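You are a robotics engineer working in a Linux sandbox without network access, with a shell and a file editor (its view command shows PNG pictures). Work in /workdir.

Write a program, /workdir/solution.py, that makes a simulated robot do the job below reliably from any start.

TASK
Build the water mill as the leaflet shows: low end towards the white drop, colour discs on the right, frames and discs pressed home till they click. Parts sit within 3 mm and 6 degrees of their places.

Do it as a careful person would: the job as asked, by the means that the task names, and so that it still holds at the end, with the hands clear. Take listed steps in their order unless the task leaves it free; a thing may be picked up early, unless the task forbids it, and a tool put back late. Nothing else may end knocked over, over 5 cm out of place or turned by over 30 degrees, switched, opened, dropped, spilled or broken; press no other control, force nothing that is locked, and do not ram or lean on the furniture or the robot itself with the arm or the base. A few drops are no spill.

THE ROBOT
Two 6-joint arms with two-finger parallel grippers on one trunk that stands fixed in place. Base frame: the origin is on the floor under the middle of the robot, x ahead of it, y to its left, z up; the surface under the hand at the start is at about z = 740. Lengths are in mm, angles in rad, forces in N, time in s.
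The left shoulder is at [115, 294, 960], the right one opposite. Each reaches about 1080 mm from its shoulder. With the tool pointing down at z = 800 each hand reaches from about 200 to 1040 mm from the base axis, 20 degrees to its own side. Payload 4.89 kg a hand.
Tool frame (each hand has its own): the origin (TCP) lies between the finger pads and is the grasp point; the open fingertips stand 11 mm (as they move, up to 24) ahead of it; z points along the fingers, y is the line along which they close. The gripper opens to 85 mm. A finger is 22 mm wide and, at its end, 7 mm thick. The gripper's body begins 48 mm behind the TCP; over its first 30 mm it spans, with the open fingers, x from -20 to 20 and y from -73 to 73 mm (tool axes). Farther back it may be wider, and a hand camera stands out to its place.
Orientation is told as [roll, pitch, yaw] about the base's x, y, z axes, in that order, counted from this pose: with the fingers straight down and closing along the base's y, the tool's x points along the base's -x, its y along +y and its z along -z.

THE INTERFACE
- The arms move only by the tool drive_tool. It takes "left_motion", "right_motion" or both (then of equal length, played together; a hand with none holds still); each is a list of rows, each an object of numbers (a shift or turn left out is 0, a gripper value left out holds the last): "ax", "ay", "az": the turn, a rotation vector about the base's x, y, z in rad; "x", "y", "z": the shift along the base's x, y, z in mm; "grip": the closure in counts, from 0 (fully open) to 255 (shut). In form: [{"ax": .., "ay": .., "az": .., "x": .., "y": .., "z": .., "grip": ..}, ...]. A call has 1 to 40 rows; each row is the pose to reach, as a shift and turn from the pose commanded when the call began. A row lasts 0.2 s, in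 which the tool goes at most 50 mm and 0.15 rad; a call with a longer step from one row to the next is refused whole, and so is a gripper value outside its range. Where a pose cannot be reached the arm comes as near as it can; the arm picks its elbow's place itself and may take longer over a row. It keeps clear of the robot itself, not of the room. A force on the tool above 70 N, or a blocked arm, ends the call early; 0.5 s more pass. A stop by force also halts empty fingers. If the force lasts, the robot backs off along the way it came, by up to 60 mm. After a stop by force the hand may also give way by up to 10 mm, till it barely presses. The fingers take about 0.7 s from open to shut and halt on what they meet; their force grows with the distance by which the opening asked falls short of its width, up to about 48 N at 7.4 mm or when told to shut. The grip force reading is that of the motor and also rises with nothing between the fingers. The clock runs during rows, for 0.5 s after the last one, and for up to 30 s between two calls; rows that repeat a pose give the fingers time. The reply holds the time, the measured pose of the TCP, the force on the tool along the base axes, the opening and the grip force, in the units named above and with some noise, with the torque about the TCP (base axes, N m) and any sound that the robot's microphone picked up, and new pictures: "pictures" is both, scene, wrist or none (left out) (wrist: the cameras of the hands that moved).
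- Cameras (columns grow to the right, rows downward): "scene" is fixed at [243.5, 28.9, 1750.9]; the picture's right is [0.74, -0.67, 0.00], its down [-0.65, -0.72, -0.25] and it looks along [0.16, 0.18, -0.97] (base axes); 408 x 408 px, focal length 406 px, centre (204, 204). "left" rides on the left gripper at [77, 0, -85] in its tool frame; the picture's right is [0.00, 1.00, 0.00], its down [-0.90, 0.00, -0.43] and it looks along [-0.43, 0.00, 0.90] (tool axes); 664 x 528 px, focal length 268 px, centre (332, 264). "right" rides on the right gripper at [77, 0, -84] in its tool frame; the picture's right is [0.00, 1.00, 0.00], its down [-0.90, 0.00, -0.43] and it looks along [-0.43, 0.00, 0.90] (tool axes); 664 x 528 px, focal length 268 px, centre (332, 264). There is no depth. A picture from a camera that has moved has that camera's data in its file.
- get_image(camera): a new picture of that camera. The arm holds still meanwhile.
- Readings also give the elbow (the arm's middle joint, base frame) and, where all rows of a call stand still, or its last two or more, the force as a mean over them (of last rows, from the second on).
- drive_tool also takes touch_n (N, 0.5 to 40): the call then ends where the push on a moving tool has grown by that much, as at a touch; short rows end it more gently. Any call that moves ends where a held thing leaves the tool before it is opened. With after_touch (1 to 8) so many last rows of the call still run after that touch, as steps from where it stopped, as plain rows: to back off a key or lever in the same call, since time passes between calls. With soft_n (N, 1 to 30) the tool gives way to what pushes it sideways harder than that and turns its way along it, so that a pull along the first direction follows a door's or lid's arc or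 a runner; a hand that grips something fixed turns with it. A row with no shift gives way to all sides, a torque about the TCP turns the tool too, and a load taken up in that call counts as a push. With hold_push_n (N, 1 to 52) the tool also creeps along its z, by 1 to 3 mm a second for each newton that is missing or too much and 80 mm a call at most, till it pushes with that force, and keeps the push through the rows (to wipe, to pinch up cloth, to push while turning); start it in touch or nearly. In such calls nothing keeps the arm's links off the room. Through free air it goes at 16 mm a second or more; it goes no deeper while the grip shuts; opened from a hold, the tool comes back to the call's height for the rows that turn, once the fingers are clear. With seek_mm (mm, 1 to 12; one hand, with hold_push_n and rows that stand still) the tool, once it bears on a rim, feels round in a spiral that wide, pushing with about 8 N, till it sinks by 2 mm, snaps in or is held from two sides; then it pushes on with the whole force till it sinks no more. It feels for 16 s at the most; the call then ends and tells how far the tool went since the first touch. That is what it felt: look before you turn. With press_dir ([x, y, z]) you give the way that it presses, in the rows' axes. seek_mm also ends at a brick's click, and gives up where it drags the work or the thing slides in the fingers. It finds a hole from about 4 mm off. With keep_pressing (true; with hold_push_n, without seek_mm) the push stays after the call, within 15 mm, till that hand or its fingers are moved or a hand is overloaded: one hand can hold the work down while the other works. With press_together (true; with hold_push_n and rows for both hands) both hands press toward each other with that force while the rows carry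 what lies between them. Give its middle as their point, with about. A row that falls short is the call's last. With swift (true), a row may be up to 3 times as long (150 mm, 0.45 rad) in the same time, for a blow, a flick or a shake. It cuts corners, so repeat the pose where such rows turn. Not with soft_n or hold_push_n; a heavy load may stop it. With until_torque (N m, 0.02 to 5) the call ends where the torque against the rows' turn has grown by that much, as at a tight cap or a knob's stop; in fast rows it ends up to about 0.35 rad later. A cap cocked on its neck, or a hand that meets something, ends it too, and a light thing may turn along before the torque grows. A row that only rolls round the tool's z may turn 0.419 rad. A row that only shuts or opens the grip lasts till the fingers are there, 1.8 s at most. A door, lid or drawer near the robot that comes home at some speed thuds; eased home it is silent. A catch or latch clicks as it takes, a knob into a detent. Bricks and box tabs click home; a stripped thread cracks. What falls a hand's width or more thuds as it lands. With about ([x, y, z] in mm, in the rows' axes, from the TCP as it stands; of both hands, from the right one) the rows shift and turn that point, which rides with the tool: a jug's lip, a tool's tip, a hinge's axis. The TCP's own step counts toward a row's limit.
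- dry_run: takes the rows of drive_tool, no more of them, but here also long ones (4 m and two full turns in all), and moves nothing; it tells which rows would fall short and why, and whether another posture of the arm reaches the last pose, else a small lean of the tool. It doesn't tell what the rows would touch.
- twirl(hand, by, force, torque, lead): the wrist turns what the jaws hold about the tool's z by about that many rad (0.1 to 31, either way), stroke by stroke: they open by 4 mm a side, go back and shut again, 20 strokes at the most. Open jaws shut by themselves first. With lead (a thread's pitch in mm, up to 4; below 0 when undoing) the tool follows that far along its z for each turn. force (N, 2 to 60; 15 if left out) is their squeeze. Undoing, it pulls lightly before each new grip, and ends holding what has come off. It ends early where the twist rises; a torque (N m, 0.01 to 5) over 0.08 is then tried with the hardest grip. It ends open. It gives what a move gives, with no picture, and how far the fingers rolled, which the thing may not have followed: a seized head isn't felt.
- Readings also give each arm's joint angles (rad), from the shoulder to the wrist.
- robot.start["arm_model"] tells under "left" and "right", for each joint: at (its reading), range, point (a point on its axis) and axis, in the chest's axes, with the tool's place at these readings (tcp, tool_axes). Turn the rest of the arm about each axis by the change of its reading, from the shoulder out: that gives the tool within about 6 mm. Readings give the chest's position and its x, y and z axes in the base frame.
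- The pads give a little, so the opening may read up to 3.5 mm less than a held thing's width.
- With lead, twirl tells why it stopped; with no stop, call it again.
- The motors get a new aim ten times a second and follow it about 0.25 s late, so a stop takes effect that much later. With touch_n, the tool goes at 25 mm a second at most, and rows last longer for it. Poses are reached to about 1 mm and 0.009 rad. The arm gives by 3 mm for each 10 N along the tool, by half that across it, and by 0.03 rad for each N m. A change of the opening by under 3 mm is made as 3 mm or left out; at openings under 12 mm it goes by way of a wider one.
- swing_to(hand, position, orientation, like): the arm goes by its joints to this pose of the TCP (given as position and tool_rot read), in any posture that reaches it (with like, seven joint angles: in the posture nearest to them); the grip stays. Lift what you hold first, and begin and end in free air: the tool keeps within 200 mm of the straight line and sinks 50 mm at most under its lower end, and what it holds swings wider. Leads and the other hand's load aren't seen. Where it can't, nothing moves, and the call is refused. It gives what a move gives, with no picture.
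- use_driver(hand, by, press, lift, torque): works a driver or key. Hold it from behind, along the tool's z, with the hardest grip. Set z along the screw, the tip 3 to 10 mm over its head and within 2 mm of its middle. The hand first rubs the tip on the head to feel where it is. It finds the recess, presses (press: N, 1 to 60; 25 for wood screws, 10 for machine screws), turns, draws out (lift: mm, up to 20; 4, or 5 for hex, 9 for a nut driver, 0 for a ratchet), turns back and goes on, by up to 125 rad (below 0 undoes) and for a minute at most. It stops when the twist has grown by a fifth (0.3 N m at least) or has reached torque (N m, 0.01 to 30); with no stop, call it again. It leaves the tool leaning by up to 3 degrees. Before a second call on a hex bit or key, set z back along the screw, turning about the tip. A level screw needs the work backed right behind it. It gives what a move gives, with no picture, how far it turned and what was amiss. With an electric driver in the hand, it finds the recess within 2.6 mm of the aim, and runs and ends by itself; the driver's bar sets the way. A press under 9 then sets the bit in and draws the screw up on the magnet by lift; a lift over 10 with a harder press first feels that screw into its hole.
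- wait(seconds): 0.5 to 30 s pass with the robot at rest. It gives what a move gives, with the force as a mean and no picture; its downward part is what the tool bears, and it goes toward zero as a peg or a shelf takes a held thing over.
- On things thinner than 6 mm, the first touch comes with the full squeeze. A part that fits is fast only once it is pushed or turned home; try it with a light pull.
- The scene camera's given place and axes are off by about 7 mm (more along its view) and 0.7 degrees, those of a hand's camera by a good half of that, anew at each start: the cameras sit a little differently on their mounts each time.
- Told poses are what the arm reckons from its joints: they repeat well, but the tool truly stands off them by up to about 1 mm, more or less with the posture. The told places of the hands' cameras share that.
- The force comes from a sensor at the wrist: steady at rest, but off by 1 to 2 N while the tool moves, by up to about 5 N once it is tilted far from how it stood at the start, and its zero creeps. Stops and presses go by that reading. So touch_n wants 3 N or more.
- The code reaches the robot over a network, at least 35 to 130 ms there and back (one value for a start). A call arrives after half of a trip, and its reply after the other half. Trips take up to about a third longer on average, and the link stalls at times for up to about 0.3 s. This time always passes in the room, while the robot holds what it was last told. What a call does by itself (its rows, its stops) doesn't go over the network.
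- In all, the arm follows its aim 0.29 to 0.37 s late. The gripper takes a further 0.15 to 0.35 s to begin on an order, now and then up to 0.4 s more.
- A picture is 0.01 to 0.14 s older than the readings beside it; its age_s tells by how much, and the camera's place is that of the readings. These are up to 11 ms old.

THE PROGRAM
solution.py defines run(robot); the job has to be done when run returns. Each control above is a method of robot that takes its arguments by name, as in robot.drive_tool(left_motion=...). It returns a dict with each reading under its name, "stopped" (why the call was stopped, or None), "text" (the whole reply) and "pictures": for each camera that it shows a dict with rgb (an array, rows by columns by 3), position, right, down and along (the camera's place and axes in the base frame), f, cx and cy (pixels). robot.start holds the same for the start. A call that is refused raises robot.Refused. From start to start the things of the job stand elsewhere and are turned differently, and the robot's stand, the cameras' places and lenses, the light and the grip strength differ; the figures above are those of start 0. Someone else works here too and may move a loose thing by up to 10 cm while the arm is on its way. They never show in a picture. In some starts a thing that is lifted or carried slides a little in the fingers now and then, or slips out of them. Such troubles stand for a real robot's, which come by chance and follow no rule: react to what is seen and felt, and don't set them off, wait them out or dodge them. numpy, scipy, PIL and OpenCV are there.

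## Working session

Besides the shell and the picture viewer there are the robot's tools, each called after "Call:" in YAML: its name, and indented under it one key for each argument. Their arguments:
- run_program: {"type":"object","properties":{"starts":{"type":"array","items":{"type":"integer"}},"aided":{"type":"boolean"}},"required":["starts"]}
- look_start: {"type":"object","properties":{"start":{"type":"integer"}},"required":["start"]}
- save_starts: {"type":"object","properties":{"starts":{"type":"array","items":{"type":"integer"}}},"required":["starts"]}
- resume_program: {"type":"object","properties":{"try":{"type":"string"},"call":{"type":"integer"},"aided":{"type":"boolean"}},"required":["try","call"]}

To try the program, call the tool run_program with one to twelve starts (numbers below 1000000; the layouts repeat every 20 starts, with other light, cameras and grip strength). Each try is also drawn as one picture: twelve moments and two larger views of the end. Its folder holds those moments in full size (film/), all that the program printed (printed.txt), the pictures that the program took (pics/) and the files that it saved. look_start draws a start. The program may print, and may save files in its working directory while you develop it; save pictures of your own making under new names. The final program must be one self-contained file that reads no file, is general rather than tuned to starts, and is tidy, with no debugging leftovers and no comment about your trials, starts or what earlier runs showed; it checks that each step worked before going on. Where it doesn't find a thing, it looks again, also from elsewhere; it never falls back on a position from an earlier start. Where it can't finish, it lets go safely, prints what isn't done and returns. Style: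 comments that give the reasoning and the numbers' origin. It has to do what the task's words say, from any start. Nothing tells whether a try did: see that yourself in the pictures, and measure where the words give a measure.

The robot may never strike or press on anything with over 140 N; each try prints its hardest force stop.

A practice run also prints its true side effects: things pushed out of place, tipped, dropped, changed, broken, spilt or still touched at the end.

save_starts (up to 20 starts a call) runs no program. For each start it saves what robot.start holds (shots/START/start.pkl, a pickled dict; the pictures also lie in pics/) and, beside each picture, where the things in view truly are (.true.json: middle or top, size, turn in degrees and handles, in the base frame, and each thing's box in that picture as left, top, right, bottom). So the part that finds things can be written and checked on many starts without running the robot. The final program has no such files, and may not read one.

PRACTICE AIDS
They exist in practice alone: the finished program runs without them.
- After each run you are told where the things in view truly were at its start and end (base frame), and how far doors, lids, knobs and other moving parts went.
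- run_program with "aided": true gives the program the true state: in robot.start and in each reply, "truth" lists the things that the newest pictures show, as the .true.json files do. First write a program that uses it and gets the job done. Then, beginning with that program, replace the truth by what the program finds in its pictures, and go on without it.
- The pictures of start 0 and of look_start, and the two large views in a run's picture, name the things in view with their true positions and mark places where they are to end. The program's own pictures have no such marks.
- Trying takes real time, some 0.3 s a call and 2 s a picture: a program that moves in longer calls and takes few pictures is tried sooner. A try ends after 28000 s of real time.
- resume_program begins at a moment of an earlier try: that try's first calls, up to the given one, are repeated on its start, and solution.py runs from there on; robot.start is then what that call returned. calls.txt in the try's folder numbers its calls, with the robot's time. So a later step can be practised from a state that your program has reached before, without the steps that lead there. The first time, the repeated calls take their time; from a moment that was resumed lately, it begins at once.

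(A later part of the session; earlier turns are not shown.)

```bash
cd /workdir && cat src/60_job.py; cat dev/hooks.py; cat dev/x3.py
```

```text
# ------------------------------------------------------------------- the job

def way_up(T):
    """The steepest way on which open fingers at a pose pass what is between them."""
    return unit(UP - T[2, 1] * T[:3, 1])


class Job(Bench):
    """The left hand places all parts; the right one only helps to press the discs on."""

    SETBACKS = 12   # after so many the job is given up

    def __init__(self, robot):
        super().__init__(robot)
        self.places = leaflet()

    # ---- choosing grips

    def free_goals(self, place):
        return [goal for goal in place.goals if not any(
            t.shape is place.shape and norm(t.place - apply(self.basin.T, goal[:3, 3])) < 20 for t in self.mill)]

    def plan(self, hand, place, thing):
        """For each grip, the goals at which the hand is clear with it, the best first.

        The best is where the tool is most upright and, of the two slots, the one
        further from the rack: so no frame has to be carried over the other.
        """
        obstacles, free, plans = self.obstacles(hand, [thing]), self.free_goals(place), {}
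        shifts = [shift(), shift(*place.exit), shift(*place.way * (place.entry + 20))]
        for grip in place.grips:
            def rank(goal):
                return round((goal @ grip.T)[2, 2], 3), (self.basin.T @ goal)[1, 3]

            goals = [goal for goal in sorted(free, key=rank)[:5] if all(
                obstacles.distance(hand.balls(self.basin.T @ S @ goal @ grip.T, grip.parting, laden=False)) > 3
                for S in shifts)]
            if goals:
                plans[grip] = goals
        return plans

    def usable(self, hand, thing, grips, T=None):
        """The grips that have room at a thing, or would have if it lay at T."""
        T = thing.T if T is None else T
        around, itself = self.obstacles(hand, [thing]), Obstacles(Thing(thing.shape, T).blocks())
        for grip in grips:
            tool = T @ grip.T
            if tool[2, 2] < -0.45 and abs(tool[2, 1]) < 0.7 and all(
                    itself.distance(gripper_balls(at, grip.opening)) > -2.5
                    and around.distance(hand.balls(at, grip.opening, laden=False)) > 0.5
                    for at in (shift(*way_up(tool) * rise) @ tool for rise in (0, 12, 25, 45))):
                yield grip

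    # ---- taking and putting down

    def take(self, hand, thing, grips):
        """Grasps a thing with the first grip that has room, looking again just before.

        Returns that grip, or None if none of them can be reached.
        """
        def above(grip, rise):
            return shift(*way_up(thing.T @ grip.T) * rise) @ thing.T @ grip.T

        for _ in range(5):
            grip = next((grip for grip in self.usable(hand, thing, grips)
                         if self.travel(hand, above(grip, 45), grip.opening)), None)
            if not grip:
                return None
            self.refind(self.look(hand), thing)
            distance, angle = gap(hand.aim, above(grip, 45))
            if distance > 8 or angle > 0.1:
                continue
            self.slide(hand, above(grip, 35))
            if not self.feel(hand, above(grip, 0), 8):
                self.grip(hand, 0)
                if abs(hand.opening - grip.width) < 3:
                    hand.width = hand.opening
                    hand.carry(thing)
                    return grip
                self.grip(hand, grip.opening)
            self.slide(hand, above(grip, 45))
        raise Trouble(f"the {thing.shape.name} could not be grasped")

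    def lift(self, hand):
        """Lifts the load out of its stand. A fallen part may sag as it is lifted, so it is looked at."""
        self.slide(hand, shift(z=25) @ hand.aim, 8)
        if not hand.load.level:
            self.measure(hand, with_mill=False)
        hand.load.level = False

    def let_go(self, hand, opening, way=UP * 45):
        hand.carry(None)
        self.grip(hand, opening)
        self.slide(hand, shift(*way) @ hand.aim, 12)

    def lodgings(self, hand, thing, hold, ways):
        """Free poses on the trays and in the basin at which the hand can set a thing down."""
        spots = [apply(tray.T, (x, y, 0))[:2].tolist() + [TRAY_FLOOR] for tray in self.trays.values()
                 for x in range(-105, 106, 35) for y in range(-80, 81, 40)]
        spots += [apply(self.basin.T, (x, 0, BASIN_FLOOR)) for x in (-40, 0, 40) if len(self.mill) < 3]
        spots = sorted(np.array(spots), key=lambda spot: norm(spot - thing.middle))
        obstacles, shape = self.obstacles(hand, [thing]), thing.shape
        for rest, towards in itertools.product(ways, range(0, 360, 30)):
            centred = spun("z", towards + heading(self.basin.T)) @ rest @ shift(*-shape.middle)
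            centred[2, 3] -= apply(centred, shape.corners)[:, 2].min()
            tool = centred @ inv(hold)
            if tool[2, 2] > 0.3 or abs(tool[2, 1]) > 0.7:
                continue
            # Raised by 8 mm, the thing has to be 6 mm from all around it.
            free = (T for T in (shift(*spot) @ centred for spot in spots)
                    if obstacles.distance(skin_balls(shape, shift(z=8) @ T)) > 6
                    and obstacles.distance(hand.balls(T @ inv(hold), hand.opening + 12, laden=False)) > 1)
            yield from itertools.islice(free, 4)

    def set_down(self, hand, poses):
        """Puts the load down at the first of some poses that can be reached; tells if it did."""
        for T in itertools.islice(poses, 8):
            tool = T @ inv(hand.hold)
            if self.travel(hand, shift(z=25) @ tool):
                self.feel(hand, shift(z=-5) @ tool, 4, 1.5)
                self.let_go(hand, hand.opening + (3 if hand.load.shape is FRAME else 12), way_up(tool) * 45)
                return True
        return False

    def turn_over(self, hand, thing, plans):
        """Lays a part so that a planned grip has room or, failing that, more upright; tells if it did."""
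        ways = rests(thing.shape)
        grips = sorted(self.usable(hand, thing, spare_grips(thing.shape) + list(plans)),
                       key=lambda grip: abs((thing.T @ grip.T)[2, 2] + 0.75))

        def good(T):
            return any(self.usable(hand, thing, plans, T))

        def better(T):
            return T[2, 2] > thing.T[2, 2] + 0.4

        for wanted, grip in itertools.product((good, better), grips[:40]):
            if any(map(wanted, self.lodgings(hand, thing, inv(grip.T), ways))) and self.take(hand, thing, [grip]):
                poses = list(itertools.islice(filter(wanted, self.lodgings(hand, thing, inv(grip.T), ways)), 8))
                self.lift(hand)
                if not self.set_down(hand, poses):
                    raise Trouble(f"there is no way to lay the {thing.shape.name} down")
                return True
        return False

    # ---- building

    def insert(self, hand, place, goals):
        """Brings the load to a goal, lined up by sight; where it catches, a little aside."""
        way, entry = place.way, place.entry
        u, v = np.eye(3)[np.abs(way) < 0.5]

        def tool(offset):
            return self.basin.T @ shift(*offset) @ goal @ inv(hand.hold)

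        for _ in range(4):
            for goal in goals:
                if self.travel(hand, tool(way * (entry + 20))):
                    break
            else:
                raise Trouble(f"there is no way to the {place.name}'s place")
            self.measure(hand)
            if gap(hand.aim, tool(way * (entry + 20)))[0] < 12:
                break
        # Downwards the touch tells the end. Sideways the mill slides before a touch
        # is felt, so the part first goes 5 mm in, and the picture tells if it caught.
        stages = (-3,) if way @ UP else (entry - 5, 0.5)
        for aside in (0 * u, 0 * u, v, -v, u, -u):
            self.slide(hand, tool(aside + way * (entry + 5)))
            self.measure(hand)
            self.slide(hand, tool(aside + way * (entry + 2)))
            for height in stages:
                self.feel(hand, tool(aside + way * height), 5, 1.2)
                self.measure(hand)
                if (apply(inv(self.basin.T), hand.load.place) - goal[:3, 3]) @ way > max(height, 0) + 3:
                    break
            else:
                return goal
        self.slide(hand, tool(way * (entry + 20)))
        raise Trouble(f"the {place.name} does not go into its place")

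    def press(self, place, thing, pushes):
        """Presses harder step by step until it clicks, and eases off.

        `pushes` gives each hand's pose at the touch and the direction to press in.
        """
        def go(force):
            goals = {hand: shift(*give(T, force * way)) @ T for hand, (T, way) in pushes.items()}
            self.drive({hand: [blend(hand.aim, T, min(k / 5, 1)) for k in range(1, 8)] for hand, T in goals.items()})

        place.presses += 1
        try:
            for force in (12, 22, 32, 42, 52):      # push fits take up to 45 N
                if not self.clicks:
                    go(force)
            go(0)
        finally:
            thing.fast = self.clicks > 0

    def poke(self, hand, point, way):
        """Brings the shut fingertips 15 mm before a point; gives their pose at the touch."""
        obstacles = self.obstacles(hand)
        towards = np.degrees(np.arctan2(way[1], way[0]))
        for roll, lean, spin in itertools.product((0, 25, -25, 45), (40, 32, 50, 25, 60), (0, 180)):
            axes = pose(axes=turn(np.radians(-roll) * way * np.sign(way[1]))) @ leaning(lean, towards, spin)
            edges = apply(axes, [(x, 0, tip_ahead(0)) for x in (-11, 11)])
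            T = shift(*point - edges[np.argmax(edges @ way)]) @ axes
            before = shift(*-15 * way) @ T
            if obstacles.distance(hand.balls(before, 0)) > 6 and self.travel(hand, before, 0):
                return T
        raise Trouble(f"the {hand.name} hand cannot get at the axle")

    def press_disc(self, place):
        """The mill is light, so one hand presses the disc and the other the axle's far end."""
        x, _, z = place.goals[0][:3, 3]
        along = self.basin.T[:3, 1]
        ends = [((x, LONG_END + DISC_BORE - DISC_THICK - 1, z), along), ((x, SHORT_END, z), -along)]
        ends.sort(key=lambda end: end[1][1])
        pushes = {hand: (self.poke(hand, apply(self.basin.T, point), way), way)
                  for hand, (point, way) in zip((self.left, self.right), ends)}
        self.drive({hand: [blend(hand.aim, T, min(k / 5, 1)) for k in range(1, 7)] for hand, (T, _) in pushes.items()})
        self.press(place, place.thing, pushes)
        self.drive({hand: [shift(*-back * way) @ T for back in (7, 15, 15)] for hand, (T, way) in pushes.items()})
        self.park(self.right)

    def fit_in(self, place, thing, goal):
        place.thing, thing.T = thing, self.basin.T @ goal
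        self.mill.append(thing)

    def fetch(self, hand, place):
        """Takes a part for a place, sets it in and, if it is a frame, presses it home."""
        self.clicks = 0
        for _ in range(4):
            # A fallen part goes first, as it may lie on others. Else the nearest leaves the hand most room.
            parts = sorted(self.loose(place.shape), key=lambda t: (t.level, norm(t.middle[:2])))
            if not parts:
                raise Trouble(f"the {place.name} is not to be seen")
            for thing in parts:
                plans = self.plan(hand, place, thing)
                grip = self.take(hand, thing, plans)
                if grip or self.turn_over(hand, thing, plans):
                    break
            else:
                raise Trouble(f"the {place.name} lies out of reach")
            if grip:
                break
            self.forget(thing)      # it may have settled or rolled
            self.examine(thing.shape, thing.middle, [thing])
        else:
            raise Trouble(f"the {place.name} does not come to lie within reach")
        self.lift(hand)
        goal = self.insert(hand, place, plans[grip])
        if place.shape is FRAME:
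            self.press(place, thing, {hand: (hand.aim, -UP)})
        self.fit_in(place, thing, goal)
        self.let_go(hand, grip.parting, self.basin.T[:3, :3] @ place.exit)
        # The task allows 3 mm. A frame that has clicked is right; a disc is yet to be pressed.
        slack = 6 if place.clicks else 2.6
        view = self.look(hand)
        if self.misplaced([view], thing, slack) and not thing.fast:
            if self.misplaced([view] + self.look_round(thing.middle, 260, 2), thing, slack):
                self.forget(thing)
                raise Trouble(f"the {place.name} does not sit right")

    def press_frame(self, hand, place):
        """Presses a frame that already stands in its slot."""
        grip = self.take(hand, place.thing, place.grips)
        if not grip:
            raise Trouble(f"the {place.name} is out of reach")
        hand.carry(None)
        self.clicks = 0
        self.press(place, place.thing, {hand: (hand.aim, -UP)})
        self.let_go(hand, grip.parting)

    def is_done(self, place):
        return place.thing in self.mill and (place.thing.fast or not place.clicks or place.presses >= 3)

    def build(self, place):
        """Takes a place one step further."""
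        if place.thing not in self.mill:
            place.presses = 0
            # A part that slipped out right over its place may have fallen into it.
            for thing, goal in itertools.product(self.loose(place.shape), self.free_goals(place)):
                distance, angle = gap(thing.T, self.basin.T @ goal)
                if distance < 3 and angle < (0.05 if place.shape.axis is None else 0.15):
                    return self.fit_in(place, thing, goal)
            self.fetch(self.left, place)
        elif place.shape is FRAME:
            self.press_frame(self.left, place)
        else:
            self.press_disc(place)

    def clear_hands(self):
        """Lets go of what is held, where it is supported, and draws the right hand back."""
        hand = self.left
        if hand.load:
            load = hand.load
            in_mill = self.obstacles(hand).distance(skin_balls(load.shape, load.T)) < 0
            if in_mill or not self.set_down(hand, self.lodgings(hand, load, hand.hold, rests(load.shape))):
                self.feel(hand, shift(z=TABLE - 5 - apply(load.T, load.shape.corners)[:, 2].min()) @ hand.aim, 4)
                self.let_go(hand, hand.opening + (3 if load.shape is FRAME else 12))
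            self.forget(load)
        self.park(self.right)

    def assemble(self):
        """Works through the leaflet; after each setback, and at the end, it looks everything over."""
        setbacks, surveyed, sure = 0, False, True
        while True:
            try:
                if not surveyed:
                    self.survey()
                    surveyed = True
                if not sure:
                    self.clear_hands()
                    self.review()
                    sure = True
                place = next((place for place in self.places if not self.is_done(place)), None)
                if place:
                    self.build(place)
                elif self.inspect():
                    return
            except Trouble as trouble:
                print(f"Setback: {trouble}.")
                setbacks, sure = setbacks + 1, False
                if setbacks >= self.SETBACKS:
                    return

    def inspect(self):
        """Looks at the finished mill from three sides."""
        views = self.look_round(apply(self.basin.T, (0, 0, 170)), 330)
        for place in self.places:
            if views and not place.thing.fast and self.misplaced(views, place.thing, 3):
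                self.forget(place.thing)
                raise Trouble(f"the {place.name} does not sit right")
        return True

    def finish(self):
        """Leaves the hands empty and clear, and tells what is not done."""
        try:
            self.clear_hands()
            self.park(self.left)
        except Trouble as trouble:
            print(f"Not clear: {trouble}.")
        undone = [f"the {place.name} is not " + ("pressed home" if place.thing in self.mill else "in its place")
                  for place in self.places if place.thing not in self.mill or place.clicks and not place.thing.fast]
        print("Not done: " + "; ".join(undone) + "." if undone else "The mill is built.")


def run(robot):
    job = Job(robot)
    try:
        job.assemble()
    finally:
        job.finish()

# ======== development hooks
import pickle, base64, time, zlib
from PIL import Image
import builtins
def print(*a,**k):
    with open('log.txt','a') as f: builtins.print(*a,**k,file=f)
    if a and isinstance(a[0],str) and a[0].startswith(('Setback','Not ','The mill','INJECT')): builtins.print(f'#{SPY.n}',*a)
SHAPES={k:s for k,s in list(globals().items()) if isinstance(s,Shape)}
def show(T): return f"{T[:3,3].round(1)} {Rotation.from_matrix(T[:3,:3]).as_euler('xyz',True).round(2)}"
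class Spy:
    def __init__(s,robot,n=0): s.r=robot; s.start=robot.start; s.Refused=robot.Refused; s.n=n; s.pic=0; s.last=None
    def __getattr__(s,name):
        f=getattr(s.r,name)
        def call(**kw):
            r=f(**kw); s.n+=1
            if name=='dry_run':
                if VERBOSE>1 or 'short' in r['text']: print(f'#{s.n} dry',r['text'][:300])
            elif name=='get_image': print(f'#{s.n} look',kw['camera']); s.last=r
            else:
                s.last=r
                for h in('left','right'):
                    if h+'_motion' in kw or name=='wait' and h=='left':
                        o={k:v for k,v in kw.items() if 'motion' not in k}; m=kw.get(h+'_motion',[{}])
                        print(f"#{s.n} t{r['t']} {h[0]} {len(m)}r{'' if 'grip' not in m[0] else ' g%d'%m[0]['grip']} {o or ''} p{r[h+'_position']} F{r[h+'_ft_force']} M{r[h+'_wrist_torque']} o{r[h+'_opening']}",(r['stopped'] or '')[:110],{k:v for k,v in r.items() if 'sound' in k or 'hear' in k} or '')
                if VERBOSE>2: print(r['text'])
            return r
        return call
def overlay(view,things,others=(),sc=2):
    im=cv2.resize((255*(view.image/255.)**0.8).astype('uint8'),None,fx=sc,fy=sc,interpolation=cv2.INTER_CUBIC)
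    for t in things:
        P,n,c,_,s=visible_edges(view,t,[o for o in dict.fromkeys([*things,*others]) if o is not t]+view.hiders); uv=view.project(apply(t.T,P))
        for p,sl in zip(uv,s):
            q=np.round((p+0.5)*sc-0.5).astype(int); im[q[1]:q[1]+2,q[0]:q[0]+2]=(255,0,255) if sl else (0,255,255)
    return Image.fromarray(im[::-1,::-1].copy())
def freeze(o,memo):
    if isinstance(o,Shape): return ('@shape',[k for k,s in SHAPES.items() if s is o][0])
    if isinstance(o,Spy): return ('@robot',)
    if type(o).__name__=='Place': return ('@place',o.name,freeze(o.thing,memo),0,o.presses)
    if type(o).__name__ in ('Thing','Hand','Job'):
        if id(o) in memo: return ('@ref',id(o))
        memo.add(id(o)); return ('@obj',id(o),type(o).__name__,{k:freeze(v,memo) for k,v in o.__dict__.items()})
    if isinstance(o,list): return [freeze(v,memo) for v in o]
    if isinstance(o,dict): return {k:freeze(v,memo) for k,v in o.items()}
    return o
def thaw(o,memo,robot):
    if isinstance(o,tuple) and o and isinstance(o[0],str) and o[0][0]=='@':
        if o[0]=='@shape': return SHAPES.get(o[1]) or SHAPES[o[1].upper().replace('RACKED_','')]
        if o[0]=='@place':
            if 'L' not in memo: memo['L']={p.name:p for p in leaflet()}
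            p=memo['L'][o[1]]; p.thing,p.presses=thaw(o[2],memo,robot),o[4]
            if o[3]: p.thing.fast=True
            return p
        if o[0]=='@robot': return robot
        if o[0]=='@ref': return memo[o[1]]
        x=memo[o[1]]=object.__new__(globals()[o[2]]); x.fast=False; x.__dict__.update({k:thaw(v,memo,robot) for k,v in o[3].items()}); return x
    if isinstance(o,list): return [thaw(v,memo,robot) for v in o]
    if isinstance(o,dict): return {k:thaw(v,memo,robot) for k,v in o.items()}
    return o
def checkpoint(job,name):
    pickle.dump((job.robot.n,freeze(job,set())),open(f'cp_{name}.pkl','wb')); print(f'== checkpoint {name} after call {job.robot.n}')
def begin(robot):
    global SPY,JOB
    np.set_printoptions(suppress=True,linewidth=200)
    if STATE:
        n,st=pickle.loads(zlib.decompress(base64.b64decode(STATE))); SPY=Spy(robot,n); JOB=thaw(st,{},SPY)
    else:
        SPY=Spy(robot); JOB=Job(SPY)
    return JOB
_fit,_search,_look=fit,search,Rig.look
QUIET=[0]
def search(view,shape,*a,**k):
    QUIET[0]+=1; r=_search(view,shape,*a,**k); QUIET[0]-=1
    print('   search',shape.name,[(round(float(s),2),t.place.round().tolist(),round(heading(t.T))) for s,t in r[:3]]); return r
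def fit(views,bodies,others=(),*a,**k):
    r=_fit(views,bodies,others,*a,**k)
    if not QUIET[0]:
        for b in bodies: print(f'   fit {b.things[0].shape.name} sup {b.support:.2f} n {b.count} dx {b.x[:3].round(2)} {np.degrees(b.x[3:]).round(2)} -> {show(b.things[0].T)}')
        if k.get('calibrate'): print('   mount',show(r))
        if DRAW: overlay(views[-1],[t for b in bodies for t in b.things],others).save(f'fit_{SPY.n:03d}.jpg',quality=88)
    return r
def look(self,hand):
    v=_look(self,hand)
    if DRAW: pickle.dump((SPY.last['pictures'][hand.name],hand.name,freeze(self,set()),SPY.last.get('truth')),open(f'view_{SPY.n:03d}.pkl','wb'))
    return v
Rig.look=look

import traceback
def guarded(f):
    def run(robot):
        try: f(robot)
        except Exception as e:
            print(''.join(traceback.format_exception(e))); builtins.print(f'after #{SPY.n}, mill {len(JOB.mill)}:',repr(e)[:200])
    return run

_build,_survey=Job.build,Job.survey
def build(self,place):
    checkpoint(self,f'{SPY.n:03d}'); print('=====',place.name,f'cpu {time.process_time():.0f}'); return _build(self,place)
def survey(self):
    if not getattr(self,'was_surveyed',False): _survey(self); self.was_surveyed=True
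Job.build,Job.survey=build,survey
def whole(j):
    try: j.assemble()
    finally: j.finish()

_rec=Bench.recognise
def recognise(self,views,shape,near,former):
    QUIET[0]+=1; t=_rec(self,views,shape,near,former); QUIET[0]-=1
    print('   RECOGNISED',shape.name,len(views),'views near',near.round(),t and show(t.T))
    if t and DRAW:
        W=Image.new('RGB',(664*len(views),528))
        for k,v in enumerate(views): W.paste(overlay(v,[t],self.things,1),(664*k,0))
        W.save(f'rec_{SPY.n:03d}.jpg',quality=88)
    return t
Bench.recognise=recognise
_take=Job.take
def take(self,hand,thing,grips):
    g=_take(self,hand,thing,grips)
    print('   TAKE',thing.shape.name,show(thing.T),g and f'lean in part {np.degrees(np.arccos(-g.T[2,2])):.0f} dir {g.T[:3,2].round(2)} world {(thing.T@g.T)[:3,2].round(2)} w{g.width}')
    return g
Job.take=take
def run(robot):
    whole(begin(robot))
```

Call:
run_program:
  starts: [20,22,23,25,27,29]

```text
start 20: the program ran to its end; ended at 247 s after 161 calls; force stops 0; side effects: none; picture: runs/027_start20/film.png
truly, at the start (base frame, mm): mill basin middle [511.0, 165.0, 753.0], turned -91.0 degrees; paddle wheel middle [603.0, -105.0, 787.0], turned 93.0 degrees; paddle wheel middle [503.0, -104.0, 787.0], turned 93.0 degrees; yellow bridge middle [536.0, 365.0, 773.0], turned 4.0 degrees; orange hopper middle [408.0, -29.0, 784.0], turned -91.0 degrees; hopper strainer middle [408.0, -159.0, 763.0], turned -88.0 degrees; side frame middle [529.0, 521.0, 836.0], turned -86.0 degrees; colour disc middle [389.0, 476.0, 753.0], turned -61.0 degrees; side frame middle [532.0, 464.0, 836.0], turned -86.0 degrees; colour disc middle [396.0, 376.0, 753.0], turned -36.0 degrees; frame tray middle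 [488.0, 426.0, 752.0], turned -86.0 degrees; wheel tray middle [512.0, -96.0, 753.0], turned -91.0 degrees; water mill leaflet middle [824.0, 190.0, 873.0], turned -92.0 degrees
truly, at the end (base frame, mm): mill basin middle [511.0, 164.0, 753.0], turned -91.0 degrees; paddle wheel middle [603.0, -105.0, 787.0], turned 93.0 degrees; paddle wheel middle [503.0, -104.0, 787.0], turned 93.0 degrees; yellow bridge middle [537.0, 368.0, 773.0], turned 4.0 degrees; orange hopper middle [408.0, -29.0, 784.0], turned -91.0 degrees; hopper strainer middle [408.0, -159.0, 763.0], turned -88.0 degrees; side frame middle [525.0, 291.0, 796.0], turned -91.0 degrees; colour disc middle [389.0, 477.0, 753.0], turned -61.0 degrees; side frame middle [523.0, 112.0, 835.0], turned -91.0 degrees; colour disc middle [396.0, 377.0, 753.0], turned -36.0 degrees; mini oven door middle [527.0, -561.0, 1053.0], turned to -0.0 degrees (shut 0.0, open 88.0); frame tray middle [487.0, 430.0, 752.0], turned -86.0 degrees
truly, parts that move: mini oven door turns from 0 (shut) to 88 (open) degrees: -0 at the start, -0 to -0 on the way, -0 at the end
#24 INJECT drop of frame at [529. 337. 814.]
#26 Setback: injected.
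#75 INJECT drop of frame at [528. 524. 774.]
#77 Setback: injected.
#109 Setback: the frame is not where it was.
#132 Setback: the second frame lies out of reach.
#141 Setback: the second frame lies out of reach.
#150 Setback: the second frame lies out of reach.
#159 Setback: the second frame lies out of reach.
#161 Not done: the second frame is not in its place.

start 22: the program ran to its end; ended at 216 s after 144 calls; force stops 0; side effects: none; picture: runs/027_start22/film.png
truly, at the start (base frame, mm): mill basin middle [621.0, 365.0, 753.0], turned -92.0 degrees; paddle wheel middle [710.0, 70.0, 787.0], turned 94.0 degrees; paddle wheel middle [610.0, 69.0, 787.0], turned 94.0 degrees; yellow bridge middle [655.0, 560.0, 773.0], turned -3.0 degrees; orange hopper middle [512.0, 141.0, 784.0], turned -89.0 degrees; hopper strainer middle [515.0, 11.0, 763.0], turned -86.0 degrees; side frame middle [665.0, 716.0, 836.0], turned -93.0 degrees; colour disc middle [521.0, 685.0, 753.0], turned -68.0 degrees; side frame middle [662.0, 659.0, 836.0], turned -93.0 degrees; colour disc middle [516.0, 585.0, 753.0], turned -43.0 degrees; wheel tray middle [618.0, 77.0, 753.0], turned -89.0 degrees; frame tray middle [613.0, 626.0, 752.0], turned -93.0 degrees
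truly, at the end (base frame, mm): mill basin middle [610.0, 386.0, 776.0], turned -80.0 degrees; paddle wheel middle [710.0, 70.0, 787.0], turned 94.0 degrees; paddle wheel middle [610.0, 69.0, 787.0], turned 94.0 degrees; yellow bridge middle [653.0, 549.0, 773.0], turned 2.0 degrees; orange hopper middle [512.0, 141.0, 784.0], turned -89.0 degrees; hopper strainer middle [515.0, 11.0, 763.0], turned -86.0 degrees; side frame middle [616.0, 419.0, 868.0], turned -80.0 degrees; colour disc middle [521.0, 685.0, 753.0], turned -68.0 degrees; side frame middle [634.0, 320.0, 844.0], turned -80.0 degrees; colour disc middle [516.0, 586.0, 753.0], turned -43.0 degrees; mini oven door middle [677.0, -361.0, 1053.0], turned to -0.0 degrees (shut 0.0, open 88.0)
truly, parts that move: mini oven door turns from 0 (shut) to 88 (open) degrees: -0 at the start, -0 to -0 on the way, -0 at the end
#23 INJECT drop of frame at [656. 589. 814.]
#25 Setback: injected.
#95 INJECT drop of frame at [645. 551. 814.]
#97 Setback: injected.
#144 The mill is built.

start 23: the program ran to its end; ended at 213 s after 134 calls; force stops 0; side effects: none; picture: runs/027_start23/film.png
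truly, at the start (base frame, mm): mill basin middle [576.0, 363.0, 753.0], turned -92.0 degrees; paddle wheel middle [749.0, 95.0, 787.0], turned 95.0 degrees; paddle wheel middle [650.0, 92.0, 787.0], turned 95.0 degrees; yellow bridge middle [636.0, 564.0, 773.0], turned -1.0 degrees; orange hopper middle [551.0, 163.0, 784.0], turned -88.0 degrees; hopper strainer middle [556.0, 33.0, 763.0], turned -85.0 degrees; side frame middle [641.0, 720.0, 836.0], turned -91.0 degrees; colour disc middle [498.0, 686.0, 753.0], turned -66.0 degrees; side frame middle [640.0, 663.0, 836.0], turned -91.0 degrees; colour disc middle [496.0, 586.0, 753.0], turned -41.0 degrees; wheel tray middle [657.0, 101.0, 753.0], turned -88.0 degrees; frame tray middle [592.0, 629.0, 752.0], turned -91.0 degrees
truly, at the end (base frame, mm): mill basin middle [582.0, 376.0, 753.0], turned -87.0 degrees; paddle wheel middle [749.0, 95.0, 787.0], turned 95.0 degrees; paddle wheel middle [650.0, 92.0, 787.0], turned 95.0 degrees; yellow bridge middle [636.0, 564.0, 773.0], turned -1.0 degrees; orange hopper middle [551.0, 163.0, 784.0], turned -88.0 degrees; hopper strainer middle [556.0, 33.0, 763.0], turned -85.0 degrees; side frame middle [591.0, 428.0, 835.0], turned -87.0 degrees; colour disc middle [498.0, 686.0, 753.0], turned -66.0 degrees; side frame middle [596.0, 324.0, 835.0], turned -87.0 degrees; colour disc middle [496.0, 586.0, 753.0], turned -41.0 degrees; mini oven door middle [677.0, -361.0, 1053.0], turned to -0.0 degrees (shut 0.0, open 88.0)
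truly, parts that move: mini oven door turns from 0 (shut) to 88 (open) degrees: -0 at the start, -0 to -0 on the way, -0 at the end
#23 INJECT drop of frame at [615. 503. 814.]
#25 Setback: injected.
#86 INJECT drop of frame at [635. 685. 814.]
#88 Setback: injected.
#134 The mill is built.

start 25: the program ran to its end; ended at 227 s after 153 calls; force stops 0; side effects: none; picture: runs/027_start25/film.png
truly, at the start (base frame, mm): mill basin middle [518.0, 155.0, 753.0], turned -90.0 degrees; paddle wheel middle [653.0, -107.0, 787.0], turned 96.0 degrees; paddle wheel middle [553.0, -112.0, 787.0], turned 96.0 degrees; yellow bridge middle [593.0, 359.0, 773.0], turned 4.0 degrees; orange hopper middle [453.0, -43.0, 784.0], turned -88.0 degrees; hopper strainer middle [460.0, -173.0, 763.0], turned -85.0 degrees; side frame middle [584.0, 515.0, 836.0], turned -86.0 degrees; colour disc middle [445.0, 468.0, 753.0], turned -61.0 degrees; side frame middle [588.0, 458.0, 836.0], turned -86.0 degrees; colour disc middle [452.0, 368.0, 753.0], turned -36.0 degrees; frame tray middle [544.0, 420.0, 752.0], turned -86.0 degrees; wheel tray middle [560.0, -103.0, 753.0], turned -88.0 degrees; water mill leaflet middle [866.0, 101.0, 873.0], turned -90.0 degrees
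truly, at the end (base frame, mm): mill basin middle [520.0, 156.0, 753.0], turned -90.0 degrees; paddle wheel middle [653.0, -107.0, 787.0], turned 96.0 degrees; paddle wheel middle [553.0, -112.0, 787.0], turned 96.0 degrees; yellow bridge middle [594.0, 360.0, 773.0], turned 3.0 degrees; orange hopper middle [453.0, -43.0, 784.0], turned -88.0 degrees; hopper strainer middle [460.0, -173.0, 763.0], turned -85.0 degrees; side frame middle [645.0, 520.0, 771.0], turned 99.0 degrees; colour disc middle [445.0, 468.0, 753.0], turned -61.0 degrees; side frame middle [532.0, 104.0, 835.0], turned -90.0 degrees; colour disc middle [423.0, 358.0, 753.0], turned -15.0 degrees; mini oven door middle [577.0, -561.0, 1053.0], turned to -0.0 degrees (shut 0.0, open 88.0)
truly, parts that move: mini oven door turns from 0 (shut) to 88 (open) degrees: -0 at the start, -0 to -0 on the way, -0 at the end
#21 INJECT drop of frame at [587. 457. 774.]
#23 Setback: injected.
#74 INJECT drop of frame at [567. 413. 815.]
#76 Setback: injected.
#115 Setback: the second frame lies out of reach.
#124 Setback: the second frame lies out of reach.
#133 Setback: the second frame lies out of reach.
#142 Setback: the second frame lies out of reach.
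#151 Setback: the second frame lies out of reach.
#153 Not done: the second frame is not in its place.

start 27: the program ran to its end; ended at 253 s after 166 calls; force stops 0; side effects: none; picture: runs/027_start27/film.png
truly, at the start (base frame, mm): mill basin middle [491.0, 226.0, 753.0], turned -88.0 degrees; paddle wheel middle [538.0, -74.0, 787.0], turned 89.0 degrees; paddle wheel middle [438.0, -67.0, 787.0], turned 89.0 degrees; yellow bridge middle [528.0, 423.0, 773.0], turned -1.0 degrees; orange hopper middle [347.0, 12.0, 784.0], turned -94.0 degrees; hopper strainer middle [339.0, -118.0, 763.0], turned -91.0 degrees; side frame middle [532.0, 578.0, 836.0], turned -91.0 degrees; colour disc middle [390.0, 544.0, 753.0], turned -66.0 degrees; side frame middle [531.0, 521.0, 836.0], turned -91.0 degrees; colour disc middle [388.0, 444.0, 753.0], turned -41.0 degrees; frame tray middle [484.0, 487.0, 752.0], turned -91.0 degrees; wheel tray middle [447.0, -60.0, 753.0], turned -94.0 degrees; water mill leaflet middle [822.0, 122.0, 873.0], turned -90.0 degrees
truly, at the end (base frame, mm): mill basin middle [493.0, 227.0, 753.0], turned -87.0 degrees; paddle wheel middle [538.0, -74.0, 787.0], turned 89.0 degrees; paddle wheel middle [438.0, -67.0, 787.0], turned 89.0 degrees; yellow bridge middle [526.0, 407.0, 773.0], turned -1.0 degrees; orange hopper middle [347.0, 12.0, 784.0], turned -94.0 degrees; hopper strainer middle [339.0, -118.0, 763.0], turned -91.0 degrees; side frame middle [523.0, 289.0, 781.0], turned 90.0 degrees; colour disc middle [389.0, 538.0, 753.0], turned -66.0 degrees; side frame middle [508.0, 175.0, 835.0], turned -87.0 degrees; colour disc middle [379.0, 442.0, 753.0], turned -37.0 degrees;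 mini oven door middle [527.0, -511.0, 1053.0], turned to -0.0 degrees (shut 0.0, open 88.0); frame tray middle [483.0, 491.0, 752.0], turned -92.0 degrees
truly, parts that move: mini oven door turns from 0 (shut) to 88 (open) degrees: -0 at the start, -0 to -0 on the way, -0 at the end
#24 INJECT drop of frame at [532. 520. 813.]
#26 Setback: injected.
#78 INJECT drop of frame at [514. 374. 813.]
#80 Setback: injected.
#100 Setback: the second frame lies out of reach.
#137 Setback: the second frame lies out of reach.
#146 Setback: the second frame lies out of reach.
#155 Setback: the second frame lies out of reach.
#164 Setback: the second frame lies out of reach.
#166 Not done: the second frame is not in its place.

start 29: the program ran to its end; ended at 211 s after 127 calls; force stops 0; side effects: none; picture: runs/027_start29/film.png
truly, at the start (base frame, mm): mill basin middle [526.0, 151.0, 753.0], turned -91.0 degrees; paddle wheel middle [586.0, -109.0, 787.0], turned 95.0 degrees; paddle wheel middle [486.0, -112.0, 787.0], turned 95.0 degrees; yellow bridge middle [566.0, 369.0, 773.0], turned 4.0 degrees; orange hopper middle [387.0, -42.0, 784.0], turned -88.0 degrees; hopper strainer middle [392.0, -172.0, 763.0], turned -85.0 degrees; side frame middle [556.0, 525.0, 836.0], turned -86.0 degrees; colour disc middle [417.0, 477.0, 753.0], turned -61.0 degrees; side frame middle [560.0, 468.0, 836.0], turned -86.0 degrees; colour disc middle [425.0, 377.0, 753.0], turned -36.0 degrees; frame tray middle [516.0, 429.0, 752.0], turned -86.0 degrees; wheel tray middle [493.0, -104.0, 753.0], turned -88.0 degrees
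truly, at the end (base frame, mm): mill basin middle [532.0, 158.0, 753.0], turned -88.0 degrees; paddle wheel middle [586.0, -109.0, 787.0], turned 95.0 degrees; paddle wheel middle [486.0, -112.0, 787.0], turned 95.0 degrees; yellow bridge middle [571.0, 381.0, 773.0], turned -4.0 degrees; orange hopper middle [387.0, -42.0, 784.0], turned -88.0 degrees; hopper strainer middle [392.0, -172.0, 763.0], turned -85.0 degrees; side frame middle [450.0, 360.0, 779.0], turned 176.0 degrees; colour disc middle [417.0, 477.0, 753.0], turned -61.0 degrees; side frame middle [542.0, 210.0, 835.0], turned -88.0 degrees; colour disc middle [425.0, 377.0, 753.0], turned -36.0 degrees; mini oven door middle [577.0, -561.0, 1053.0], turned to -0.0 degrees (shut 0.0, open 88.0); frame tray middle [516.0, 430.0, 752.0], turned -86.0 degrees
truly, parts that move: mini oven door turns from 0 (shut) to 88 (open) degrees: -0 at the start, -0 to -0 on the way, -0 at the end
#24 INJECT drop of frame at [543. 199. 814.]
#26 Setback: injected.
#67 INJECT drop of frame at [546. 295. 934.]
#69 Setback: injected.
#89 Setback: the second frame lies out of reach.
#98 Setback: the second frame lies out of reach.
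#107 Setback: the second frame lies out of reach.
#116 Setback: the second frame lies out of reach.
#125 Setback: the second frame lies out of reach.
#127 Not done: the second frame is not in its place.
```

```bash
cd /workdir && for s in 20 22 23 25 27 29; do echo "--- $s"; grep -E "INJECT|RECOGNISED|TAKE|Setback|=====" runs/027_start$s/log.txt | cut -c1-200 | uniq | head -30; ls runs/027_start$s | grep rec_ | tr '\n' ' '; echo; done
```

```text
--- 20
===== first frame cpu 11
   TAKE frame [532.5 464.4 748.7] [-0.02 -0.01  3.63] lean in part 55 dir [ 0.    0.82 -0.57] world [-0.05  0.82 -0.57] w26.4
INJECT drop of frame at [529. 337. 814.]
Setback: injected.
   RECOGNISED frame 3 views near [548. 128. 798.] [598.3 189.7 771.3] [ 90.09   0.18 -33.73]
===== first frame cpu 17
   TAKE frame [598.3 189.6 771.4] [ 90.12  -0.03 -33.92] lean in part 55 dir [ 0.   -0.82 -0.57] world [ 0.32  0.48 -0.82] w26.4
===== second frame cpu 19
   TAKE frame [528.3 524.7 748.7] [0.   0.02 4.14] lean in part 55 dir [ 0.    0.82 -0.57] world [-0.06  0.82 -0.57] w26.4
INJECT drop of frame at [528. 524. 774.]
Setback: injected.
   RECOGNISED frame 2 views near [561. 571. 798.] [529.5 525.3 747.9] [0.05 0.04 4.31]
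===== second frame cpu 25
   TAKE frame [529.4 524.9 748. ] [0.01 0.02 4.13] lean in part 55 dir [ 0.    0.82 -0.57] world [-0.06  0.82 -0.57] w26.4
Setback: the frame is not where it was.
   RECOGNISED frame 3 views near [524. 276. 798.] [525.1 209.4 766.5] [-70.99  -0.16  -0.37]
===== second frame cpu 33
   TAKE frame [525.1 209.4 766.5] [-70.99  -0.16  -0.37] None
Setback: the second frame lies out of reach.
===== second frame cpu 38
   TAKE frame [524.3 209.6 766.6] [-71.05  -0.26  -0.44] None
Setback: the second frame lies out of reach.
===== second frame cpu 43
   TAKE frame [524.  209.8 766.4] [-71.07  -0.3   -0.46] None
Setback: the second frame lies out of reach.
===== second frame cpu 50
   TAKE frame [524.2 209.9 766.4] [-71.11  -0.32  -0.49] None
Setback: the second frame lies out of reach.
rec_046.jpg rec_093.jpg rec_132.jpg 
--- 22
===== first frame cpu 11
   TAKE frame [661.7 657.2 748.5] [-0.07  0.03 -2.28] lean in part 55 dir [ 0.    0.82 -0.57] world [ 0.03  0.82 -0.57] w26.4
INJECT drop of frame at [656. 589. 814.]
Setback: injected.
   RECOGNISED frame 3 views near [640. 570. 798.] [647.4 635.7 748.2] [58.69  0.14 -2.29]
   RECOGNISED disc 3 views near [519. 688. 753.] [520.2 684.4 745.6] [   0.     -3.59 -107.33]
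===== first frame cpu 21
   TAKE frame [645.9 637.  747.8] [58.75  0.25 -2.24] lean in part 55 dir [ 0.   -0.82 -0.57] world [-0.    0.07 -1.  ] w26.4
===== second frame cpu 24
   TAKE frame [664.2 714.3 748.5] [-0.02  0.05 -2.12] lean in part 55 dir [ 0.    0.82 -0.57] world [ 0.03  0.82 -0.57] w26.4
INJECT drop of frame at [645. 551. 814.]
Setback: injected.
   RECOGNISED frame 3 views near [664. 589. 798.] [613.1 540.6 785.8] [-1.25 -0.31  0.14]
===== second frame cpu 35
   TAKE frame [613.1 541.  782.8] [-1.08 -0.28  0.3 ] lean in part 55 dir [ 0.    0.82 -0.57] world [-0.    0.81 -0.59] w26.4
rec_044.jpg rec_053.jpg rec_117.jpg 
--- 23
===== first frame cpu 11
   TAKE frame [640.3 662.4 748.6] [-0.04  0.03 -1.  ] lean in part 55 dir [ 0.    0.82 -0.57] world [ 0.01  0.82 -0.57] w26.4
INJECT drop of frame at [615. 503. 814.]
Setback: injected.
   RECOGNISED frame 3 views near [593. 427. 798.] [606.1 497.2 763. ] [83.78  0.12 -0.95]
   RECOGNISED strainer 3 views near [546.  44. 767.] [555.9  33.1 745.8] [ 0.02 -0.99  4.83]
===== first frame cpu 22
   TAKE frame [605.5 497.6 763.6] [83.82  0.14 -0.97] lean in part 55 dir [ 0.   -0.82 -0.57] world [ 0.01  0.48 -0.88] w26.4
===== second frame cpu 24
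   TAKE frame [641.4 719.6 748.5] [-0.06  0.02 -0.96] lean in part 55 dir [ 0.    0.82 -0.57] world [ 0.01  0.82 -0.57] w26.4
INJECT drop of frame at [635. 685. 814.]
Setback: injected.
   RECOGNISED frame 3 views near [654. 735. 798.] [612.3 685.9 764.1] [-0.05  0.11 -5.46]
===== second frame cpu 30
   TAKE frame [613.  685.7 763.7] [-0.1   0.1  -5.43] lean in part 55 dir [ 0.    0.82 -0.57] world [ 0.08  0.81 -0.57] w26.4
rec_045.jpg rec_054.jpg rec_107.jpg 
--- 25
===== first frame cpu 11
   TAKE frame [588.2 458.2 748.9] [ 0.01 -0.    4.33] lean in part 55 dir [ 0.    0.82 -0.57] world [-0.06  0.82 -0.57] w26.4
INJECT drop of frame at [587. 457. 774.]
Setback: injected.
   RECOGNISED frame 3 views near [631. 485. 798.] [588.9 458.7 748.1] [-0.07  0.07  4.44]
===== first frame cpu 18
   TAKE frame [588.8 458.7 748.2] [-0.04  0.08  4.38] lean in part 55 dir [ 0.    0.82 -0.57] world [-0.06  0.82 -0.57] w26.4
===== second frame cpu 20
   TAKE frame [584.1 514.8 748.8] [0.04 0.02 4.37] lean in part 55 dir [ 0.    0.82 -0.57] world [-0.06  0.82 -0.57] w26.4
INJECT drop of frame at [567. 413. 815.]
Setback: injected.
   RECOGNISED frame 3 views near [603. 481. 798.] [576.4 466.6 770.3] [-90.06   0.26 -51.86]
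   RECOGNISED disc 3 views near [ 382. -155.  753.] None
   RECOGNISED disc 3 views near [423. 361. 753.] [423.9 358.  743. ] [  -0.     -1.41 -158.18]
===== second frame cpu 31
   TAKE frame [576.4 466.6 770.3] [-90.06   0.26 -51.86] None
Setback: the second frame lies out of reach.
===== second frame cpu 33
   TAKE frame [575.8 468.4 768.8] [-90.01   0.2  -51.86] None
Setback: the second frame lies out of reach.
===== second frame cpu 35
   TAKE frame [575.3 468.4 768.7] [-89.99   0.18 -51.86] None
Setback: the second frame lies out of reach.
===== second frame cpu 37
   TAKE frame [575.5 468.5 768.6] [-89.97   0.17 -51.91] None
Setback: the second frame lies out of reach.
===== second frame cpu 39
   TAKE frame [575.6 468.7 768.5] [-89.96   0.17 -51.89] None
Setback: the second frame lies out of reach.
rec_043.jpg rec_095.jpg rec_115.jpg 
--- 27
===== first frame cpu 11
   TAKE frame [531.8 520.6 748.5] [-0.13 -0.   -0.61] lean in part 55 dir [ 0.    0.82 -0.57] world [ 0.01  0.82 -0.58] w26.4
INJECT drop of frame at [532. 520. 813.]
Setback: injected.
   RECOGNISED frame 3 views near [564. 601. 798.] [531.7 521.4 747.7] [-0.03  0.1  -0.44]
   RECOGNISED frame 3 views near [564. 601. 798.] [532.4 578.4 747.5] [-6.37  0.1  -0.27]
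===== first frame cpu 22
   TAKE frame [531.5 520.3 747.3] [-0.21  0.14 -0.57] lean in part 55 dir [ 0.    0.82 -0.57] world [ 0.01  0.82 -0.58] w26.4
===== second frame cpu 24
   TAKE frame [532.8 576.9 748.5] [-6.51  0.03 -0.51] lean in part 55 dir [ 0.    0.82 -0.57] world [ 0.01  0.75 -0.66] w26.4
INJECT drop of frame at [514. 374. 813.]
Setback: injected.
   RECOGNISED frame 3 views near [507. 312. 798.] [483.2 361.5 805. ] [107.28  -8.69  26.34]
===== second frame cpu 31
   TAKE frame [483.2 361.5 805. ] [107.28  -8.69  26.34] None
Setback: the second frame lies out of reach.
   RECOGNISED disc 3 views near [248. -31. 753.] None
   RECOGNISED disc 3 views near [242. 459. 753.] None
   RECOGNISED disc 3 views near [385. 540. 753.] [388.5 537.4 760.8] [179.99  -1.66 139.03]
===== second frame cpu 39
   TAKE frame [482.3 361.9 804.9] [107.27  -8.68  26.37] None
Setback: the second frame lies out of reach.
===== second frame cpu 42
   TAKE frame [482.3 362.1 804.7] [107.25  -8.7   26.36] None
Setback: the second frame lies out of reach.
===== second frame cpu 45
   TAKE frame [482.3 362.  804.9] [107.28  -8.67  26.32] None
Setback: the second frame lies out of reach.
===== second frame cpu 48
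   TAKE frame [482.4 362.2 804.9] [107.27  -8.66  26.36] None
rec_045.jpg rec_100.jpg rec_137.jpg 
--- 29
===== first frame cpu 11
   TAKE frame [559.6 467.1 748.7] [0.02 0.05 4.56] lean in part 55 dir [ 0.    0.82 -0.57] world [-0.07  0.82 -0.57] w26.4
INJECT drop of frame at [543. 199. 814.]
Setback: injected.
   RECOGNISED frame 3 views near [578. 215. 798.] [538.9 202.4 748. ] [-0.76  0.96 -1.01]
===== first frame cpu 18
   TAKE frame [540.9 203.9 747. ] [-0.17  0.11 -1.12] lean in part 55 dir [ 0.    0.82 -0.57] world [ 0.01  0.82 -0.58] w26.4
===== second frame cpu 18
   TAKE frame [555.7 524.2 748.7] [0.01 0.02 4.58] lean in part 55 dir [ 0.    0.82 -0.57] world [-0.07  0.82 -0.57] w26.4
INJECT drop of frame at [546. 295. 934.]
Setback: injected.
   RECOGNISED frame 3 views near [450. 336. 798.] [465.1 274.2 783.9] [-93.48 -12.81  11.25]
===== second frame cpu 24
   TAKE frame [465.1 274.2 783.9] [-93.48 -12.81  11.25] None
Setback: the second frame lies out of reach.
===== second frame cpu 29
   TAKE frame [464.1 274.5 783.2] [-93.44 -12.77  11.23] None
Setback: the second frame lies out of reach.
===== second frame cpu 32
   TAKE frame [464.1 274.4 783.3] [-93.43 -12.76  11.22] None
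Setback: the second frame lies out of reach.
===== second frame cpu 36
   TAKE frame [464.1 274.7 783.2] [-93.4  -12.74  11.24] None
Setback: the second frame lies out of reach.
===== second frame cpu 40
   TAKE frame [464.1 274.7 783.1] [-93.38 -12.72  11.26] None
Setback: the second frame lies out of reach.
rec_046.jpg rec_089.jpg 
```

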